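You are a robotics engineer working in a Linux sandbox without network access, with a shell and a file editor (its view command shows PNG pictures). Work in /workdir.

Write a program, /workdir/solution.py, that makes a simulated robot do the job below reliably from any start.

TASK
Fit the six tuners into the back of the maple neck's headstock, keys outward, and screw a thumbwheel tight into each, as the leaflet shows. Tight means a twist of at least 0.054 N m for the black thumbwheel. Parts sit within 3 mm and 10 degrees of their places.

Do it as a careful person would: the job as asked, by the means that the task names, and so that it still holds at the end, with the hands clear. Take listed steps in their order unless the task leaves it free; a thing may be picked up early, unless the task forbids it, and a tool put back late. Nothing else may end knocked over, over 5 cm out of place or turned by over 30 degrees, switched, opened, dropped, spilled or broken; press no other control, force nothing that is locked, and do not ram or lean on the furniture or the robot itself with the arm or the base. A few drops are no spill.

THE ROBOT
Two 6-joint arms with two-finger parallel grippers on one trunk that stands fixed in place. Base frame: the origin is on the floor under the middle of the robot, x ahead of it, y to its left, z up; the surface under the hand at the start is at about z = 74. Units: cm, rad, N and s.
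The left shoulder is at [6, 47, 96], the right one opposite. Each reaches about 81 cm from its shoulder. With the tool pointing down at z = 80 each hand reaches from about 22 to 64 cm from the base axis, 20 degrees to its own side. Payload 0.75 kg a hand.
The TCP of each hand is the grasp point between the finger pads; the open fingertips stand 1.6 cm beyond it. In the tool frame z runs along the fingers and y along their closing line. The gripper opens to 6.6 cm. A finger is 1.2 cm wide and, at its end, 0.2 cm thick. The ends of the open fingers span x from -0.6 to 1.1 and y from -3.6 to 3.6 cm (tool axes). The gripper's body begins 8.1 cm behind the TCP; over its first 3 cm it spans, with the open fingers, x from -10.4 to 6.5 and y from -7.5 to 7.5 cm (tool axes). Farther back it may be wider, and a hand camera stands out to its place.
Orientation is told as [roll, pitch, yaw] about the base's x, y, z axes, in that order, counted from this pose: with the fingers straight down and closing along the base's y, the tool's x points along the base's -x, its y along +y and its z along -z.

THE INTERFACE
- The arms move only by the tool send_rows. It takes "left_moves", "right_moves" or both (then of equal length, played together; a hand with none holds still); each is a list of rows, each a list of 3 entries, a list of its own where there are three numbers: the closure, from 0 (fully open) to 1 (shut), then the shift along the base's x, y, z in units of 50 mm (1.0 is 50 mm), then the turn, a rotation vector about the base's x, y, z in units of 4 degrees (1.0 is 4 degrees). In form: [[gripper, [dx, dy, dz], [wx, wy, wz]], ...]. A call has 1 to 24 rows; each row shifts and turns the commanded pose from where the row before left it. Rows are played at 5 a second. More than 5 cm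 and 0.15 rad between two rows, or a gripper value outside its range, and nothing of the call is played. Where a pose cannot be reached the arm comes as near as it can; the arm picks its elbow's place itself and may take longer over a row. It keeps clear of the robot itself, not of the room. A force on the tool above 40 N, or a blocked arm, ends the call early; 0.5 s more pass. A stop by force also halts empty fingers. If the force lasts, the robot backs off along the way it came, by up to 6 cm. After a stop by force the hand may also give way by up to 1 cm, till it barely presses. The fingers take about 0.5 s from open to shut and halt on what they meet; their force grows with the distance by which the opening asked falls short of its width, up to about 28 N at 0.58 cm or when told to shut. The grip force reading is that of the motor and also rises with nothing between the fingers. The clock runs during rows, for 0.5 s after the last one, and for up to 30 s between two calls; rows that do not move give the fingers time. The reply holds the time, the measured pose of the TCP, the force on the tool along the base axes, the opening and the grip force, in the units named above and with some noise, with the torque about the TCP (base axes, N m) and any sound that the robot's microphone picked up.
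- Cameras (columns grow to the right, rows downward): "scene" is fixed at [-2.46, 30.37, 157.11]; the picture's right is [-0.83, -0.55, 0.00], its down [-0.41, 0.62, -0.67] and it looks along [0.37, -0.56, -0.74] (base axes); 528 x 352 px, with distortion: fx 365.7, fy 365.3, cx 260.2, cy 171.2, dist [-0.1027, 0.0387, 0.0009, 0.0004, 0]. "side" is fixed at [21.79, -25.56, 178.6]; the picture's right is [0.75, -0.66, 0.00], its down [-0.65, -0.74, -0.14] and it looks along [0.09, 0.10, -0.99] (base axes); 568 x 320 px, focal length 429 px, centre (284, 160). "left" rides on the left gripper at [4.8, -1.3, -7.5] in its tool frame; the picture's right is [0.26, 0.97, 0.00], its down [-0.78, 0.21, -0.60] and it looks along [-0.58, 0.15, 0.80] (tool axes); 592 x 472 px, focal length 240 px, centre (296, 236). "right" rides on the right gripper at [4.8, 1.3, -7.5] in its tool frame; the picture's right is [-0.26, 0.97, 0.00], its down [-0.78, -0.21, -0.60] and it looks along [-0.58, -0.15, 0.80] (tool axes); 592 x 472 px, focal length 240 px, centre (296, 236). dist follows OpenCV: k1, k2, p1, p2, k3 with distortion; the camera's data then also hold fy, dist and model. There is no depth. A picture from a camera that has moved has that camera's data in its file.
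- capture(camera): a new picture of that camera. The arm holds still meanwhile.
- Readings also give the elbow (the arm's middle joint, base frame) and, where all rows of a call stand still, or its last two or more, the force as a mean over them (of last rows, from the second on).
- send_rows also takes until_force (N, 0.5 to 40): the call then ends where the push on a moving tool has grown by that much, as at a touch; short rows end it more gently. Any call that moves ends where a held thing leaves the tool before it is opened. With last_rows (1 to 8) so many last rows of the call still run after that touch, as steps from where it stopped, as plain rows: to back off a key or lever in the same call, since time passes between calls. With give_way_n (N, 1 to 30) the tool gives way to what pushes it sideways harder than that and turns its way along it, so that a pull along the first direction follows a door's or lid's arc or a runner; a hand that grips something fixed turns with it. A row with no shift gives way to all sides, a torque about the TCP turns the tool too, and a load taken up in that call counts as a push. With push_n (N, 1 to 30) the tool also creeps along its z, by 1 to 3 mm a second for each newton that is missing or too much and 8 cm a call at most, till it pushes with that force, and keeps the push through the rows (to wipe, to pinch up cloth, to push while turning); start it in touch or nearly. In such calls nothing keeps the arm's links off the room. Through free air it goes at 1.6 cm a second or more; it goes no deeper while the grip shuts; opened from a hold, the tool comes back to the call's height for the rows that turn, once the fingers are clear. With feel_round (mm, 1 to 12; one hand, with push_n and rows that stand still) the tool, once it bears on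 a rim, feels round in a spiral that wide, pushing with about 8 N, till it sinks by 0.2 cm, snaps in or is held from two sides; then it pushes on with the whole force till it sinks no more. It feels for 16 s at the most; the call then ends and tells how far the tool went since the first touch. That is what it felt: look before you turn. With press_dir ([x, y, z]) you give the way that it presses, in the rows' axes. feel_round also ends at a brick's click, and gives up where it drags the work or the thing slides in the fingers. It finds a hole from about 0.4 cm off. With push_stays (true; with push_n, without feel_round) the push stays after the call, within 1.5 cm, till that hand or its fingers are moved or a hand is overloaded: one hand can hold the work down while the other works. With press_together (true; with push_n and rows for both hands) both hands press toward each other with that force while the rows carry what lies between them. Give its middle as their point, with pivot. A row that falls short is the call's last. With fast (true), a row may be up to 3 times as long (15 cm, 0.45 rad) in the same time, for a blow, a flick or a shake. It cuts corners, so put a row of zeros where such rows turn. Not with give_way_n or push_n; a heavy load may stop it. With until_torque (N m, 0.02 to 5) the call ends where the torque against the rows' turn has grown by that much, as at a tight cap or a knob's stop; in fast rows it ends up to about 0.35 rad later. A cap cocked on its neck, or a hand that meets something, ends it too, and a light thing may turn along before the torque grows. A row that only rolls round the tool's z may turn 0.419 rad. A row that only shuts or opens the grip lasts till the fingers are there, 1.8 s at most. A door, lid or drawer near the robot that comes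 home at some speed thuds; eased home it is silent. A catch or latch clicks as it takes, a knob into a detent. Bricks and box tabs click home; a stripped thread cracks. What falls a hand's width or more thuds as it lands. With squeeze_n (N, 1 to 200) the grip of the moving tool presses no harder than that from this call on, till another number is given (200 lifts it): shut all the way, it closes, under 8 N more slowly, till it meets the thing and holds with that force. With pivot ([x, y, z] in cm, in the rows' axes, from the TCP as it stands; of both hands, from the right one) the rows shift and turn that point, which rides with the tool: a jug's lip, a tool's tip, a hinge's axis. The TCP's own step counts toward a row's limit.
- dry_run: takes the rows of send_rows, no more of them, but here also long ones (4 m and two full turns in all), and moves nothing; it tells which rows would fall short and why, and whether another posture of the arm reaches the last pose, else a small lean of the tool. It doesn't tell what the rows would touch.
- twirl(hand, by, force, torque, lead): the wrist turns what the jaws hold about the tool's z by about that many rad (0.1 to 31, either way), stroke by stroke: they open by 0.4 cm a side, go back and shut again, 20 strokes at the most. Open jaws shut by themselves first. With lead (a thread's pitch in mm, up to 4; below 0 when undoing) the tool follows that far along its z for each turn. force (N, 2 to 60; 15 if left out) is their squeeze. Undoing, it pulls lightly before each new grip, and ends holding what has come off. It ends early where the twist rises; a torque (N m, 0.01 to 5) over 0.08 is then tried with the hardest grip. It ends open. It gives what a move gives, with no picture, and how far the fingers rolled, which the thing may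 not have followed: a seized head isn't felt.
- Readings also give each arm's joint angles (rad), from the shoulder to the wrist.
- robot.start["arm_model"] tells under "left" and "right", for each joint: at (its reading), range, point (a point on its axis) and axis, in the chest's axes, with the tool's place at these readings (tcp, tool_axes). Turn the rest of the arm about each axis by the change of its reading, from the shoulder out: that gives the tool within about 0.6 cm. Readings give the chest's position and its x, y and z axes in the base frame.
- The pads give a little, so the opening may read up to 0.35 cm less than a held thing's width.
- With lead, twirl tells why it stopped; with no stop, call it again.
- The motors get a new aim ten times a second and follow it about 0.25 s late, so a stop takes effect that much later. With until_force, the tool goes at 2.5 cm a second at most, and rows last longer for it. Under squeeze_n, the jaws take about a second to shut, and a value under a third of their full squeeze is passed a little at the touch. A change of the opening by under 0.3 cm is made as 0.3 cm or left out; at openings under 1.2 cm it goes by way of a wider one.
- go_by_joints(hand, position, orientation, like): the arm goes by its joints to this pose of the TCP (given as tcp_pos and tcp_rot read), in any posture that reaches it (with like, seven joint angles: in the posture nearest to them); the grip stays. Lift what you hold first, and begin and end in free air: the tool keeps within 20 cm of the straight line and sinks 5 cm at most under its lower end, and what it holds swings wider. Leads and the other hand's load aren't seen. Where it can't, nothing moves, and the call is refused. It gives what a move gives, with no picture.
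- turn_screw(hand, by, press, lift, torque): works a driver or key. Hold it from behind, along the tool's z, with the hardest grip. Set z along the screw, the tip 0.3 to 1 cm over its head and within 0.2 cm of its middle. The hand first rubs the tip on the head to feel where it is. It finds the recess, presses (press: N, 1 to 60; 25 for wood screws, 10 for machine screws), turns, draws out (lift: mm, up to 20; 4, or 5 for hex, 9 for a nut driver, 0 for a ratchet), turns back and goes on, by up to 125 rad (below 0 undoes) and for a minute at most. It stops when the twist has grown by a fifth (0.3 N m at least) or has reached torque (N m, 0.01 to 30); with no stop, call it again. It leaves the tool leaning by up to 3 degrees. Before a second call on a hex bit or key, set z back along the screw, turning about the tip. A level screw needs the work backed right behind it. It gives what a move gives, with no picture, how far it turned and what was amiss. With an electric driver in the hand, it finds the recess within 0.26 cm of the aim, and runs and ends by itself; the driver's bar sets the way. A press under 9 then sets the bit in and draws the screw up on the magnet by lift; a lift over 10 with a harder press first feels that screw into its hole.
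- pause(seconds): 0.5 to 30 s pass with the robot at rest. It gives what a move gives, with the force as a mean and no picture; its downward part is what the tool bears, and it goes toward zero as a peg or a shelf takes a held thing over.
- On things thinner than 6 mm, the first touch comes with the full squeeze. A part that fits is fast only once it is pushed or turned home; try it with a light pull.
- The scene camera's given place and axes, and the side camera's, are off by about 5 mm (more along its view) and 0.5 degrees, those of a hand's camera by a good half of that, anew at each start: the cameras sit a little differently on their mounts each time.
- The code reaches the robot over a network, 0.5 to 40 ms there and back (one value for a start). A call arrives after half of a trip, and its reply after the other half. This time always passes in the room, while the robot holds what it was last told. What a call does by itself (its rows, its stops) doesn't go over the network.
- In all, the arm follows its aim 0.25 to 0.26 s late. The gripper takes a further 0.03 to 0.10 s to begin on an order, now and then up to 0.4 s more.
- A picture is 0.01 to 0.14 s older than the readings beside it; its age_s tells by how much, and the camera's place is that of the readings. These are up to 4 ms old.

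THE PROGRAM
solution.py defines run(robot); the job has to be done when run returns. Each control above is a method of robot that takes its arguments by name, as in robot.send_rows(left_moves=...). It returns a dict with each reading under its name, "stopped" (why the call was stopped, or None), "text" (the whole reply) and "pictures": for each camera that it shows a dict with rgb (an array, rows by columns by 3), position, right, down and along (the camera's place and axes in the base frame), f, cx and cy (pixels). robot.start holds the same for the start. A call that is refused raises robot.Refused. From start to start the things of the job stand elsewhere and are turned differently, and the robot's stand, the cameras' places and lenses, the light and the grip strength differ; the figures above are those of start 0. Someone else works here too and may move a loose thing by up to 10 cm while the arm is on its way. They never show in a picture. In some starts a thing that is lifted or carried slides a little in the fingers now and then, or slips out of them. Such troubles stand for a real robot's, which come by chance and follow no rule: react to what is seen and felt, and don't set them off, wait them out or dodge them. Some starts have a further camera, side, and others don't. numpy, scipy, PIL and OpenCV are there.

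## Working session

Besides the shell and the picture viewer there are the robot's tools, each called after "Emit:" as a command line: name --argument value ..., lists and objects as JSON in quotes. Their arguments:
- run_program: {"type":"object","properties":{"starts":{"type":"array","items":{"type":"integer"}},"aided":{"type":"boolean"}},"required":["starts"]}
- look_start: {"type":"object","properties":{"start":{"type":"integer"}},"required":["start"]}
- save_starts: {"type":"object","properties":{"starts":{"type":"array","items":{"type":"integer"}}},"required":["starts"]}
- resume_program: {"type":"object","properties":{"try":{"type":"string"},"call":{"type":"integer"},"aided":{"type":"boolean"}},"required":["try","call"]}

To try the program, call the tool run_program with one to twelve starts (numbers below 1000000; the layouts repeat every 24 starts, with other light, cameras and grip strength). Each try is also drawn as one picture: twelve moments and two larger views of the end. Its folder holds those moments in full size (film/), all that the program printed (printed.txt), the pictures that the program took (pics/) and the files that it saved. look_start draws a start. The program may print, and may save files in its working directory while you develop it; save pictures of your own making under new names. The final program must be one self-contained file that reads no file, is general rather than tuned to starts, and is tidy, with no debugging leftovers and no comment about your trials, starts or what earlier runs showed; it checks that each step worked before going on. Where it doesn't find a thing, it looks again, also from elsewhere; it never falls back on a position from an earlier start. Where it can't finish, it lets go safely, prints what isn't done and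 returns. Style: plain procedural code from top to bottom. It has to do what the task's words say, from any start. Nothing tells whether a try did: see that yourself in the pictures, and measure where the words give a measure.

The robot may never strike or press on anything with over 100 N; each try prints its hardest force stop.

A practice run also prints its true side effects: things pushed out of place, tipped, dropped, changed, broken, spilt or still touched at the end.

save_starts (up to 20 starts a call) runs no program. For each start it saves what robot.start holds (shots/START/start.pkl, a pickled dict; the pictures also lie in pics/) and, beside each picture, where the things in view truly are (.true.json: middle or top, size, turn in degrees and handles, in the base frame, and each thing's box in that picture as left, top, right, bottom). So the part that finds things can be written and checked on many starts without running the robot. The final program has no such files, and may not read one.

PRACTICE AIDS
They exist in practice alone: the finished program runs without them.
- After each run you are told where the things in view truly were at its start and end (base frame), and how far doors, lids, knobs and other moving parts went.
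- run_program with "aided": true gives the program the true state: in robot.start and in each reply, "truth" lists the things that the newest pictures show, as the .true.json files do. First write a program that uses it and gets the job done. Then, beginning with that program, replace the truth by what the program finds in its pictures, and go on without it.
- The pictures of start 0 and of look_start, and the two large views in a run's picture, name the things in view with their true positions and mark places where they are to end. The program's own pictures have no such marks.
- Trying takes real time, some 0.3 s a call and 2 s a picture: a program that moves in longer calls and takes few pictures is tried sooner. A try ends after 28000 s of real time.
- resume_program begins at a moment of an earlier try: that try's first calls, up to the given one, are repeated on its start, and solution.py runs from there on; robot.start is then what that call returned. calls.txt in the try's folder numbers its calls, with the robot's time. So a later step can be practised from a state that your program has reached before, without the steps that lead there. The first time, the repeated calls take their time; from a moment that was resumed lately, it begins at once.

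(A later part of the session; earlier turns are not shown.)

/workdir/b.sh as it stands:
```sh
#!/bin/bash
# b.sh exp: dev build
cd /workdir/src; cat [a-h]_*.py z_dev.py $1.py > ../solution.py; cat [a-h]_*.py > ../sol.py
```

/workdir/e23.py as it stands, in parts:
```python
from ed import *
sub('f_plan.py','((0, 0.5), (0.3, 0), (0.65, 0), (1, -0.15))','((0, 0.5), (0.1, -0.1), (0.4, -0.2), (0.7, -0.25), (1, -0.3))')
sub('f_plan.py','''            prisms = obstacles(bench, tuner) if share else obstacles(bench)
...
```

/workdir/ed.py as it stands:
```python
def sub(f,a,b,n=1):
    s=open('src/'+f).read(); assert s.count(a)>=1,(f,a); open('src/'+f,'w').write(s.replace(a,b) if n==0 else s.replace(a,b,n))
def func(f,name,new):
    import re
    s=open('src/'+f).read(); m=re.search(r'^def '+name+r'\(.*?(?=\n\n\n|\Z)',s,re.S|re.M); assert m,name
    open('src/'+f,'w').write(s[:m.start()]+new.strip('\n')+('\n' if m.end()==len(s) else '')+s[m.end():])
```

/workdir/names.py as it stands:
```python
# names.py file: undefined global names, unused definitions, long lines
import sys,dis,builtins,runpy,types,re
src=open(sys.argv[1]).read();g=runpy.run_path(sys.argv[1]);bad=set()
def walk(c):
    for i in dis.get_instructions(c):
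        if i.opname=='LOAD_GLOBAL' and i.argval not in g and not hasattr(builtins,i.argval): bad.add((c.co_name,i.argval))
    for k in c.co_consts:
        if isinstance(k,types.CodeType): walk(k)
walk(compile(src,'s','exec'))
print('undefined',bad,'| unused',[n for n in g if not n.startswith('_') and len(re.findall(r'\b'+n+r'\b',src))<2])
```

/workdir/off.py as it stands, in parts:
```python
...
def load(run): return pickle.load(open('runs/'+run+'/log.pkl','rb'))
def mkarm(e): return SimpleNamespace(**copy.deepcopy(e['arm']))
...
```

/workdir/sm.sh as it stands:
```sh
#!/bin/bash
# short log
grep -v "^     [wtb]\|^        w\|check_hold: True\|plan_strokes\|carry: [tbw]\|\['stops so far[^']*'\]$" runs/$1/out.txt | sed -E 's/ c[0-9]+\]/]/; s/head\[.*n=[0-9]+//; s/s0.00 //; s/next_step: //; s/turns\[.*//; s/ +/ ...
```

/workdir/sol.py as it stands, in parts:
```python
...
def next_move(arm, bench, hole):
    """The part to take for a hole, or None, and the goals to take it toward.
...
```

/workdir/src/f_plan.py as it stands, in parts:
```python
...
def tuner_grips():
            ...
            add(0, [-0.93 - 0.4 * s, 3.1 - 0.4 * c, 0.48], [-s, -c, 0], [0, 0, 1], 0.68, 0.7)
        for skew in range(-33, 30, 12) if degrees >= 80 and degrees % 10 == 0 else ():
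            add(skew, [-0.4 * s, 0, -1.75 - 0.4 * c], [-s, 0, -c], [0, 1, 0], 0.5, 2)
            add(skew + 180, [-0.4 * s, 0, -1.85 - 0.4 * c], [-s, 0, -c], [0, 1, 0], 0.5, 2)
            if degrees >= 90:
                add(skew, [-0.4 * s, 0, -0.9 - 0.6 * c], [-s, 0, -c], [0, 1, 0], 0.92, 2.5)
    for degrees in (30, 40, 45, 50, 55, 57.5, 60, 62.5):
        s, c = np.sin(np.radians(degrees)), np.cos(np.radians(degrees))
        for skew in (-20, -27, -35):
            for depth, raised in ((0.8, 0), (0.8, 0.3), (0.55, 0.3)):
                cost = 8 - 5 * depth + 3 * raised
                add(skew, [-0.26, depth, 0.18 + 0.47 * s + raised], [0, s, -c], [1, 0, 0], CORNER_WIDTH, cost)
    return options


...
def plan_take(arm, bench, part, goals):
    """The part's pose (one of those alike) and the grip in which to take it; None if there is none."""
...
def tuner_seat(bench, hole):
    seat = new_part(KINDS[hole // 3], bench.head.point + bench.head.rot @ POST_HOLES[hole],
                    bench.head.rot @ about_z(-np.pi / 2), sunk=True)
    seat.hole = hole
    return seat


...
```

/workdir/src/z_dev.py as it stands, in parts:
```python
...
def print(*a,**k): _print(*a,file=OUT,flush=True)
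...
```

```bash
cd /workdir; ./sm.sh 040_start149 150 | sed -n 3,32p; ./sm.sh 040_start146 150 | awk '/\[3[6-9][0-9] |\[[45][0-9][0-9] /' | head -50
```

```text
   [48 81s] inspect: t*[ 42.79 -10.05 77.19] y-90 t1 s0.81 |true[0.09 0.03 0.01] y-91 t0 n=12
   [54 93s] take: True w2.38 h20 l40 s1 open2.45 t[ 42.54 -10.15 79.93] y-90 t1 |true[0.14 0.04 0.08] y-90 t0
   [66 125s] press_down: t[58.15 -0.81 78.8 ] y-89 t2 |true[-0.18 0.56 0.25] y-71 t8
   [68 144s] press_down: t[58.35 -0.56 78.75] y-92 t4 |true[-0.21 0.57 0.25] y-74 t9
   [68 144s] insert: True off[0.12 0.26 0.15] t[58.35 -0.56 78.75] y-92 t4 |true[-0.21 0.57 0.25] y-74 t9
   [77 155s] review: 2 None => 000000
   [84 169s] take: True w2.24 h21 l36 s4 open2.24 t[57.76 -0.83 81.9 ] y-74 t20 |true[0.67 0.34 0.42] y-74 t8
   [98 191s] press_down: t[ 42.67 -10.01 77.35] y-91 t2 |true[ 0.09 -0.1 -0.1 ] y-91 t1
   [98 191s] insert: True off[-0.12 0.04 0.16] t[ 42.67 -10.01 77.35] y-91 t2 |true[ 0.09 -0.1 -0.1 ] y-91 t1
   [107 206s] inspect: t*[ 42.74 -10.07 77.2 ] y-90 t1 s0.81 |true[ 0.03 0.05 -0.01] y-91 t0 n=12 => 000000
   [113 219s] inspect: t*[ 42.72 -10.07 77.2 ] y-90 t1 s0.80 |true[ 0.06 0.06 -0. ] y-91 t0 n=12
   [126 238s] take: True w2.38 h21 l40 s1 open2.41 t[ 42.73 -10.27 80.27] y-91 t1 |true[0.15 0.17 0.04] y-90 t3
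   [141 265s] press_down: t[58.61 -0.43 79.03] y-89 t4 |true[-0.47 0.38 -0.13] y-71 t4
   [143 280s] press_down: t[58.41 -0.43 78.9 ] y-93 t7 |true[-0.4 0.46 0.03] y-74 t2
   [145 283s] insert: True off[0.07 0.28 0.41] t[58.3 -0.54 79.01] y-94 t1 |true[-0.35 0.51 -0.02] y-76 t4
   [154 294s] review: 2 None => 000000
   [160 306s] take: True w2.24 h21 l38 s1 open2.24 t[57.84 -0.86 82.15] y-71 t18 |true[0.49 0.25 0.24] y-72 t6
   [172 338s] press_down: t[ 42.46 -10.27 77.23] y-85 t2 |true[ 0.16 -0.08 -0.04] y-86 t1
   [172 338s] insert: True off[-0.25 -0.2 0.03] t[ 42.46 -10.27 77.23] y-85 t2 |true[ 0.16 -0.08 -0.04] y-86 t1
   [181 354s] inspect: t*[ 42.56 -10.34 77.19] y-85 t2 s0.82 |true[ 0.06 -0.01 0.01] y-86 t0 n=12 => 000000
   [187 368s] inspect: t*[ 42.58 -10.35 77.17] y-86 t0 s0.81 |true[0.03 0.02 0.03] y-86 t0 n=12
   [201 388s] take: True w2.24 h5 l50 s0 open2.24 t[ 42.47 -10.16 80.48] y-85 t1 |true[ 0.05 -0.08 0.01] y-86 t0
   [215 413s] press_down: t[58. -0.59 78.71] y-89 t3 |true[0.06 0.02 0.02] y-89 t3
   [215 413s] insert: True off[-0.23 0.23 0.11] t[58. -0.59 78.71] y-89 t3 |true[0.06 0.02 0.02] y-89 t3
   [224 426s] review: 2 t*[57.96 -0.6 78.74] y-89 t2 s0.66 |true[ 0.13 0.04 -0.14] y-89 t0 => 001000
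   [230 437s] inspect: t*[ 42.48 -15.86 77.17] y-91 t1 s0.79 |true[-0.01 0.06 0.03] y-91 t0 n=11
   [242 456s] take: True w2.24 h-0 l40 s1 open2.24 t[ 42.42 -15.91 80.24] y-91 t0 |true[-0.05 0.02 0.06] y-91 t0
   [252 486s] press_down: t[58.08 -4.43 78.62] y-90 t2 |true[-0.01 0.01 0.03] y-91 t1
   [252 486s] insert: True off[-0.15 0.39 0.02] t[58.08 -4.43 78.62] y-90 t2 |true[-0.01 0.01 0.03] y-91 t1
   [261 499s] review: 1 t*[58. -4.45 78.64] y-91 t1 s0.60 |true[ 0.07 0.06 -0.03] y-91 t0 => 011000
   [365 707s] inspect: w[ 54.87 -40. 74.83] y-1 t2 s0.92 |true[-0.07 0.03 -0.03] y-78 t0 n=6
   [374 721s] take: True w1.8 h79 l58 s-1 open1.76 w[ 54.99 -40.11 76.14] y-100 t3 |true[-0.08 0.03 0.06] y-77 t2
   [383 735s] lay_down: w[ 53.16 -39.88 74.68] y-165 t49 s1.00 |true[-0.25 0.1 0.02] y-139 t47 => 111111
   [389 746s] inspect: w[ 53.04 -39.86 74.64] y-155 t43 s0.88 |true[-0.13 0.08 0.06] y-139 t47 n=6
   [397 760s] take: True w1.8 h25 l17 s-0 open1.79 w[ 53.11 -39.97 76.11] y-155 t42 |true[-0.1 0.09 0.09] y-143 t47
   [403 769s] insert: False off[-0.01 0.01 0.3 ] w[67.58 -0.85 80.6 ] y-140 t0 |true[-0.08 -0.02 0.1 ] y-132 t7
   [420 800s] lay_down: w[ 53.56 -39.87 74.59] y-164 t43 s1.00 |true[-0.05 -0.01 0.11] y-153 t47 => 111111
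   [426 811s] inspect: w[ 53.56 -39.89 74.7 ] y-170 t43 s0.89 |true[-0.05 0.01 0. ] y-153 t47 n=6
   [437 827s] take: True w1.8 h12 l17 s1 open1.79 w[ 53.54 -39.99 76.05] y-170 t43 |true[-0.04 0.02 -0.05] y-152 t47
   [448 841s] insert: False off[0.21 0.08 0.25] w[67.7 -0.73 80.55] y-140 t1 |true[-0.19 -0.05 0.15] y-128 t14
   [458 856s] lay_down: w[ 53.28 -39.86 74.7 ] y-164 t48 s1.00 |true[0.13 0.08 0.2 ] y-77 t90 => 111111
   [464 868s] inspect: w[ 53.43 -39.76 75.01] y10 t95 s0.87 |true[-0.03 -0.02 -0.11] y-77 t90 n=6
   [478 887s] take: True w1.8 h-79 l10 s-10 open1.76 w[ 53.42 -39.64 76.55] y71 t96 |true[-0.11 -0.03 -0.05] y-77 t90
   [486 899s] lay_down: w[ 47.42 -39.91 74.92] y-125 t90 s1.00 |true[ 0.19 0.03 -0.02] y-30 t90 => 111111
   [492 910s] inspect: w[ 47.71 -39.93 74.89] y70 t91 s0.73 |true[-0.1 0.06 0.01] y-30 t90 n=6
   [505 930s] take: True w1.8 h-122 l31 flip s-0 open1.79 w[ 47.8 -39.91 76.31] y79 t91 |true[-0.09 -0.06 0.09] y-33 t89
   [514 944s] lay_down: w[ 53.22 -39.99 74.63] y-165 t48 s1.00 |true[-0.11 0.01 0.07] y-115 t48 => 111111
   [520 955s] inspect: None n=5
   [556 998s] survey: [[51.6, -0.6, 77.2], [48.8, -26.8, 75.6]] => 111111
   [562 1015s] inspect: w[ 39.93 -37.26 74.84] y-2 t1 s0.92 |true[-0.12 -0.02 -0.04] y108 t0 n=6
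   [570 1029s] take: True w1.8 h18 l61 s0 open1.79 w[ 40.04 -37.2 75.97] y-162 t1 |true[-0.14 0.03 0.03] y108 t0
   [584 1047s] insert: False off[0.2 0.15 0.67] w[67.63 -0.67 80.97] y-140 t1 |true[-0.03 -0.01 0.13] y130 t3
   [590 1054s] insert: True off[ 0.06 -0.04 -0.1 ] w[67.51 -0.84 80.2 ] y-140 t1 |true[-0.1 -0.03 0.2 ] y130 t3
   [599 1066s] review: 2 t*[67.36 -0.9 78.54] y-91 t1 s0.58 |true[-0.02 0.05 0.03] y-91 t0 => 112111
```

```bash
cd /workdir; for r in runs/03[0-7]_* runs/040_*; do [ -f $r/out.txt ] && ./sm.sh $(basename $r) 200 | awk -v r=$(basename $r) '/take: .* w2.38/{t=$0; sub(/.*take: /,"",t); sub(/ [tb]\[.*true/," ",t); on=1; ins=""} on&&/insert:/{ins=$0; sub(/.*true/,"",ins)} on&&/(review|lay_down|inspect|survey)/{s=$0; sub(/.*s\] /,"",s); print r, t, "|", ins, "|", substr(s,1,32); on=0}'; done
```

```text
030_start14 True w2.38 h22 l42 s2 open2.28 [-0.09 0.12 0.13] y-85 t2 | [-0.07 0.14 -0.04] y-87 t2 | review: 2 t*[57.68 -0.87 78.8 ] 
030_start2 True w2.38 h45 l64 s1 open2.43 [0.04 0.05 0.1 ] y-82 t1 |  | lay_down: t[ 47.28 -39.59 76.63]
030_start2 True w2.38 h45 l62 s-1 open2.42 [0.06 0.19 0.12] y-81 t1 |  | lay_down: t[44.2 -5.06 76.57] y-
030_start7 True w2.38 h40 l59 s1 open2.45 [ 0.22 -0.1 0.13] y-84 t2 |  | lay_down: t[ 42.43 -40.15 76.61]
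030_start7 True w2.38 h41 l59 s1 open2.45 [ 0.13 -0.06 0.18] y-84 t2 | [-0.12 -0.41 -0.2 ] y-98 t12 | review: 2 None => 000000
030_start7 True w2.38 h40 l59 s-0 open2.45 [0.07 0.03 0.18] y-84 t2 |  | lay_down: t[40.82 5.08 76.79] y-
031_start101 True w2.38 h20 l41 s1 open2.42 [ 0.09 -0.04 0.09] y-89 t2 | [-0.42 0.55 -0.15] y-75 t3 | review: 2 None => 000000
031_start101 True w2.38 h53 l46 s6 open2.34 [ 0.05 -0.06 -0.06] y-79 t8 | [-0.07 -0.06 -0.03] y-93 t1 | review: 2 t*[58.74 -0.85 78.59] 
031_start106 False w2.38 h37 l36 s3 open3.6  => 000000 |  | inspect: t*[56.92 -1. 78.66] y-9
031_start106 True w2.38 h34 l40 s1 open2.38 [0.25 0.14 0.15] y-94 t7 | [-0.16 -0.29 0.24] y-106 t2 | review: 2 None => 000000
032_start7 False w2.38 h25 l56 s0 open3.12  => 001000 |  | inspect: t*[52.26 -6.31 77.54] y
032_start7 True w2.38 h88 l44 s8 open2.38 [ 0.17 -0.17 0.18] y-51 t10 | [-0.11 -0.31 0.21] y-94 t0 | review: 1 t*[66.99 -5.04 78.73] 
033_start103 True w2.38 h40 l59 s0 open2.43 [ 0.07 -0.05 0.15] y-85 t1 | [-0.11 -0.08 0.16] y-93 t1 | review: 2 t*[66.68 -1.07 78.58] 
033_start103 True w2.38 h32 l50 s0 open2.47 [ 0.17 -0.09 0.25] y-84 t3 | [0.01 0.12 0.21] y-86 t2 | review: 1 t*[66.68 -5.05 78.6 ] 
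033_start103 False w2.38 h27 l46 s2 open3.12  => 011000 |  | inspect: t*[52.37 -6.56 77.1 ] y
033_start110 True w2.38 h22 l41 s2 open2.24 [0.23 0.42 0.53] y-80 t13 | [-0.15 0.61 0.39] y-72 t10 | review: 2 None => 000000
033_start110 True w2.38 h56 l48 s3 open2.38 [ 0.09 -0.07 0.05] y-76 t8 | [-0.01 -0.13 0.18] y-94 t0 | review: 2 t*[57.92 -0.9 78.62] y
033_start113 True w2.38 h25 l41 s2 open2.38 [0.01 0.11 0.21] y-104 t1 | [-0.23 -0.16 0.16] y-93 t0 | review: 2 t*[56.95 0. 78.7 ] y-9
033_start116 False w2.38 h22 l41 s2 open3.11  => 000000 |  | inspect: t*[39.46 -5.9 77.43] y-
033_start116 True w2.38 h76 l40 s9 open2.41 [ 0.1 -0.03 0.15] y-62 t9 | [-0.21 -0.26 0.1 ] y-94 t1 | review: 2 t*[57.1 -0.85 78.59] y
033_start98 True w2.38 h45 l64 s0 open2.42 [-0.3 -0.15 0.14] y-82 t0 | [-0.17 -0.21 0.33] y-96 t8 | review: 2 None => 000000
033_start98 True w2.38 h45 l60 s-0 open2.42 [-0.24 -0.12 0.09] y-81 t0 | [-0.32 -0.41 -0.21] y-110 t13 | review: 2 t*[67.47 -0.76 78.63] 
033_start98 True w2.38 h34 l58 s0 open2.45 [-0.23 -0.07 0. ] y-82 t2 | [-0.22 -0.04 0.14] y-88 t0 | review: 1 t*[67.41 -4.72 78.63] 
037_start122 True w2.38 h45 l61 s-0 open2.46 [-0.17 -0.17 0.07] y-81 t0 | [ 0.07 -0.26 0.08] y-95 t0 | review: 2 t*[67.26 -0.6 78.64] y
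037_start122 True w2.38 h43 l58 s-2 open2.46 [-0.31 -0.24 0.18] y-80 t1 | [ 0.08 -0.17 0.32] y-93 t0 | review: 1 t*[67.1 -4.67 78.65] y
037_start127 True w2.38 h40 l58 s0 open2.43 [ 0.06 -0.02 0.06] y-85 t1 | [-0.03 -0.23 0.22] y-95 t0 | review: 2 t*[66.62 -1.06 78.62] 
037_start127 True w2.38 h33 l50 s1 open2.44 [ 0.13 -0.01 -0.02] y-84 t1 | [0.06 0.13 0.23] y-90 t3 | review: 1 t*[66.61 -5.14 78.62] 
037_start129 True w2.38 h30 l41 s4 open2.45 [-0.01 -0.09 0.09] y-90 t0 | [ 0.07 -0.27 0.08] y-88 t1 | review: 2 t*[57.27 -1.12 78.63] 
040_start146 True w2.38 h46 l65 s2 open2.44 [ 0.02 -0.02 0.1 ] y-81 t1 | [-0.03 0.03 -0.01] y-82 t0 | inspect: t*[54.86 -5.73 77.08] y
040_start146 True w2.38 h42 l64 s0 open2.44 [0. 0.02 0.3 ] y-81 t1 | [0.09 0.11 0.04] y-92 t1 | review: 2 t*[67.25 -0.91 78.57] 
040_start146 True w2.38 h37 l50 s-1 open2.44 [0.02 0.08 0.07] y-79 t1 | [-0.05 0. 0.07] y-89 t0 | review: 1 t*[67.41 -4.9 78.6 ] y
040_start146 True w2.38 h24 l46 s0 open2.44 [ 0.04 -0.01 0.06] y-86 t1 | [0.04 0.24 0.07] y-85 t0 | review: 0 t*[67.34 -8.94 78.62] 
040_start149 True w2.38 h20 l40 s1 open2.45 [0.14 0.04 0.08] y-90 t0 | [-0.21 0.57 0.25] y-74 t9 | review: 2 None => 000000
040_start149 True w2.38 h21 l40 s1 open2.41 [0.15 0.17 0.04] y-90 t3 | [-0.35 0.51 -0.02] y-76 t4 | review: 2 None => 000000
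040_start151 True w2.38 h40 l59 s-0 open2.47 [0.05 0.06 0.16] y-85 t0 | [-0. -0.07 0.2 ] y-92 t0 | review: 2 t*[66.55 -0.96 78.62] 
040_start151 True w2.38 h25 l51 s0 open2.47 [0.1 0.01 0.1 ] y-84 t2 | [-0.08 0.62 0.79] y-70 t11 | review: 1 None => 001000
040_start151 False w2.38 h44 l48 s7 open3.13  |  | review: 1 None => 001000
040_start151 False w2.38 h55 l54 s-4 open3.08  |  | review: 1 None => 001000
040_start153 True w2.38 h29 l40 s2 open0.0 [-0.1 -0.07 -1.06] y-81 t0 |  | survey: [[37.3, -5.8, 77.2], [38
```

```bash
cd /workdir; cat > t87.py <<'EOF'
from off import *
import os
from multiprocessing import Pool
cv2.setNumThreads(1)
def job(r):
    try: M=[e for e in load(r) if e['kind']=='mark']
    except Exception as x: return ''
    if not M: return ''
    e=M[0];arm=mkarm(e);b=e['bench'];s=f"{r} L{int(r.split('start')[1])%24:2d} x{b.head.point[0]:.1f}"
    for h in (2,1,0):
        part,goals=next_move(arm,b,h)
        p=part and plan_take(arm,b,part,goals)
        if not p: s+=' | none';break
        R=p[1].rot;sk=np.degrees(np.arctan(R[1,1]/R[0,1])) if abs(R[0,1])>.1 else 90
        s+=f" | w{p[1].width} sk{sk:.0f} c{p[3]:.1f} {'hole'+str(p[2].hole) if p[2].hole is not None else 'berth' if p[2].sunk else 'stop'}"
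        b.loose=[x for x in b.loose if x is not part];b.tuners[h]=tuner_seat(b,h)
    return s
R=[r for r in sorted(os.listdir('runs')) if r[:3] in('033','037','040') or r in('031_start101','031_start106')]
with Pool(2) as p: print('\n'.join(p.map(job,R)))
EOF
export OMP_NUM_THREADS=1 OPENBLAS_NUM_THREADS=1; ./b.sh x3; timeout 280 python3 t87.py > o1.txt
cat > e25.py <<'EOF'
from ed import *
sub('f_plan.py','for skew in (-20, -27, -35):','for skew in (-26, -29, -32, -35):')
sub('f_plan.py','cost = 8 - 5 * depth + 3 * raised','cost = 11 - 5 * depth + 3 * raised + 0.3 * abs(skew + 29)')
EOF
python3 e25.py; ./b.sh x3; timeout 280 python3 t87.py | cut -d'|' -f2- > o2.txt; paste -d'>' o1.txt o2.txt
```

```text
031_start101 L 5 x55.8 | w2.24 sk0 c8.1 hole2 | w2.24 sk0 c5.6 hole1 | w1.85 sk90 c17.8 stop> w2.24 sk0 c8.1 hole2 | w2.24 sk0 c5.6 hole1 | w1.85 sk90 c17.8 stop
031_start106 L10 x54.4 | w2.24 sk0 c7.1 hole2 | w2.24 sk0 c6.3 hole1 | w0.68 sk90 c14.1 stop> w2.24 sk0 c7.1 hole2 | w2.24 sk0 c6.3 hole1 | w0.68 sk90 c14.1 stop
033_start100 L 4 x54.3 | w2.24 sk0 c6.1 hole2 | w2.24 sk0 c4.6 hole1 | w2.24 sk0 c4.2 hole0> w2.24 sk0 c6.1 hole2 | w2.24 sk0 c4.6 hole1 | w2.24 sk0 c4.2 hole0
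033_start103 L 7 x64.1 | w2.38 sk35 c19.1 hole2 | w2.38 sk20 c12.0 hole1 | w2.24 sk0 c9.5 hole0> w2.38 sk35 c23.9 hole2 | w2.38 sk26 c15.5 hole1 | w2.24 sk0 c9.5 hole0
033_start108 L12 x53.3 | w2.24 sk0 c7.4 hole2 | w2.24 sk0 c5.6 hole1 | w1.85 sk-82 c16.9 hole0> w2.24 sk0 c7.4 hole2 | w2.24 sk0 c5.6 hole1 | w1.85 sk-82 c16.9 hole0
033_start110 L14 x55.1 | w2.24 sk0 c8.1 hole2 | w0.5 sk-81 c15.4 stop | none> w2.24 sk0 c8.1 hole2 | w0.5 sk-81 c15.4 stop | none
033_start113 L17 x54.5 | w2.38 sk35 c8.3 hole2 | w2.24 sk0 c5.3 hole1 | w2.24 sk0 c4.3 hole0> w2.24 sk0 c9.4 hole2 | w2.24 sk0 c5.3 hole1 | w2.24 sk0 c4.3 hole0
033_start114 L18 x53.7 | w2.24 sk0 c6.5 hole2 | w2.24 sk0 c5.6 hole1 | w1.85 sk90 c9.5 hole0> w2.24 sk0 c6.5 hole2 | w2.24 sk0 c5.6 hole1 | w1.85 sk90 c9.5 hole0
033_start116 L20 x54.3 | w2.24 sk0 c8.1 hole2 | w2.24 sk0 c5.9 hole1 | w0.5 sk90 c15.8 stop> w2.24 sk0 c8.1 hole2 | w2.24 sk0 c5.9 hole1 | w0.5 sk90 c15.8 stop
033_start98 L 2 x64.6 | w2.38 sk35 c20.6 hole2 | w2.38 sk27 c14.0 hole1 | none> w2.38 sk35 c25.4 hole2 | w2.38 sk26 c17.7 hole1 | none
037_start120 L 0 x54.2 | w2.24 sk0 c7.2 hole2 | w2.24 sk0 c5.9 hole1 | w0.5 sk-81 c15.0 stop> w2.24 sk0 c7.2 hole2 | w2.24 sk0 c5.9 hole1 | w0.5 sk-81 c15.0 stop
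037_start121 L 1 x54.3 | w2.24 sk0 c7.3 hole2 | w2.24 sk0 c5.3 hole1 | w2.24 sk0 c5.1 hole0> w2.24 sk0 c7.3 hole2 | w2.24 sk0 c5.3 hole1 | w2.24 sk0 c5.1 hole0
037_start122 L 2 x64.6 | w2.38 sk35 c25.3 hole2 | none> w2.38 sk35 c30.1 hole2 | none
037_start123 L 3 x54.4 | w2.24 sk0 c7.4 hole2 | w2.24 sk0 c5.5 hole1 | w2.24 sk0 c5.1 hole0> w2.24 sk0 c7.4 hole2 | w2.24 sk0 c5.5 hole1 | w2.24 sk0 c5.1 hole0
037_start127 L 7 x64.1 | w2.38 sk35 c19.5 hole2 | w2.38 sk20 c12.1 hole1 | w2.24 sk0 c9.5 hole0> w2.38 sk35 c24.3 hole2 | w2.38 sk26 c15.7 hole1 | w2.24 sk0 c9.5 hole0
037_start129 L 9 x54.6 | w2.24 sk0 c7.6 hole2 | w2.24 sk0 c5.6 hole1 | w2.24 sk0 c4.9 hole0> w2.24 sk0 c7.6 hole2 | w2.24 sk0 c5.6 hole1 | w2.24 sk0 c4.9 hole0
037_start133 L13 x54.3 | w2.24 sk0 c7.3 hole2 | w2.24 sk0 c5.6 hole1 | w2.24 sk0 c5.6 hole0> w2.24 sk0 c7.3 hole2 | w2.24 sk0 c5.6 hole1 | w2.24 sk0 c5.6 hole0
037_start136 L16 x54.3 | w2.24 sk0 c7.3 hole2 | w2.24 sk0 c5.6 hole1 | w2.24 sk0 c4.5 hole0> w2.24 sk0 c7.3 hole2 | w2.24 sk0 c5.6 hole1 | w2.24 sk0 c4.5 hole0
037_start139 L19 x54.5 | w2.24 sk0 c4.8 hole2 | w2.24 sk0 c4.4 hole1 | w2.24 sk0 c4.5 hole0> w2.24 sk0 c4.8 hole2 | w2.24 sk0 c4.4 hole1 | w2.24 sk0 c4.5 hole0
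037_start142 L22 x53.9 | w2.24 sk0 c7.7 hole2 | w2.24 sk0 c5.7 hole1 | w2.24 sk0 c5.4 hole0> w2.24 sk0 c7.7 hole2 | w2.24 sk0 c5.7 hole1 | w2.24 sk0 c5.4 hole0
040_start144 L 0 x54.1 | w2.24 sk0 c6.6 hole2 | w2.24 sk0 c5.1 hole1 | w0.5 sk-81 c14.7 stop> w2.24 sk0 c6.6 hole2 | w2.24 sk0 c5.1 hole1 | w0.5 sk-81 c14.7 stop
040_start145 L 1 x54.4 | w2.24 sk0 c7.4 hole2 | w2.24 sk0 c5.4 hole1 | w2.24 sk0 c6.5 hole0> w2.24 sk0 c7.4 hole2 | w2.24 sk0 c5.4 hole1 | w2.24 sk0 c6.5 hole0
040_start146 L 2 x64.7 | w2.38 sk35 c21.7 hole2 | w2.38 sk27 c14.3 hole1 | none> w2.38 sk35 c26.5 hole2 | w2.38 sk26 c17.9 hole1 | none
040_start149 L 5 x55.5 | w2.38 sk20 c8.8 hole2 | w2.24 sk0 c5.5 hole1 | w0.5 sk90 c17.6 stop> w2.24 sk0 c8.9 hole2 | w2.24 sk0 c5.5 hole1 | w0.5 sk90 c17.6 stop
040_start151 L 7 x64.0 | w2.38 sk35 c19.7 hole2 | w2.38 sk20 c12.1 hole1 | w2.24 sk0 c9.1 hole0> w2.38 sk32 c24.1 hole2 | w2.38 sk29 c16.3 hole1 | w2.24 sk0 c9.1 hole0
040_start152 L 8 x49.6 | w2.24 sk0 c4.0 hole2 | w2.24 sk0 c4.3 hole1 | w2.24 sk0 c4.8 hole0> w2.24 sk0 c4.0 hole2 | w2.24 sk0 c4.3 hole1 | w2.24 sk0 c4.8 hole0
040_start153 L 9 x54.6 | w2.24 sk0 c7.5 hole2 | w2.24 sk0 c5.6 hole1 | w2.24 sk0 c5.0 hole0> w2.24 sk0 c7.5 hole2 | w2.24 sk0 c5.6 hole1 | w2.24 sk0 c5.0 hole0
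040_start163 L19 x54.5 | w2.24 sk0 c4.9 hole2 | w2.24 sk0 c4.7 hole1 | w2.24 sk0 c4.5 hole0> w2.24 sk0 c4.9 hole2 | w2.24 sk0 c4.7 hole1 | w2.24 sk0 c4.5 hole0
```

```bash
cd /workdir; ./b.sh x3; python3 names.py sol.py; awk 'length>120{print FILENAME":"FNR": "length}' sol.py; cp -r src src_v6
```

```text
undefined set() | unused ['run']
```

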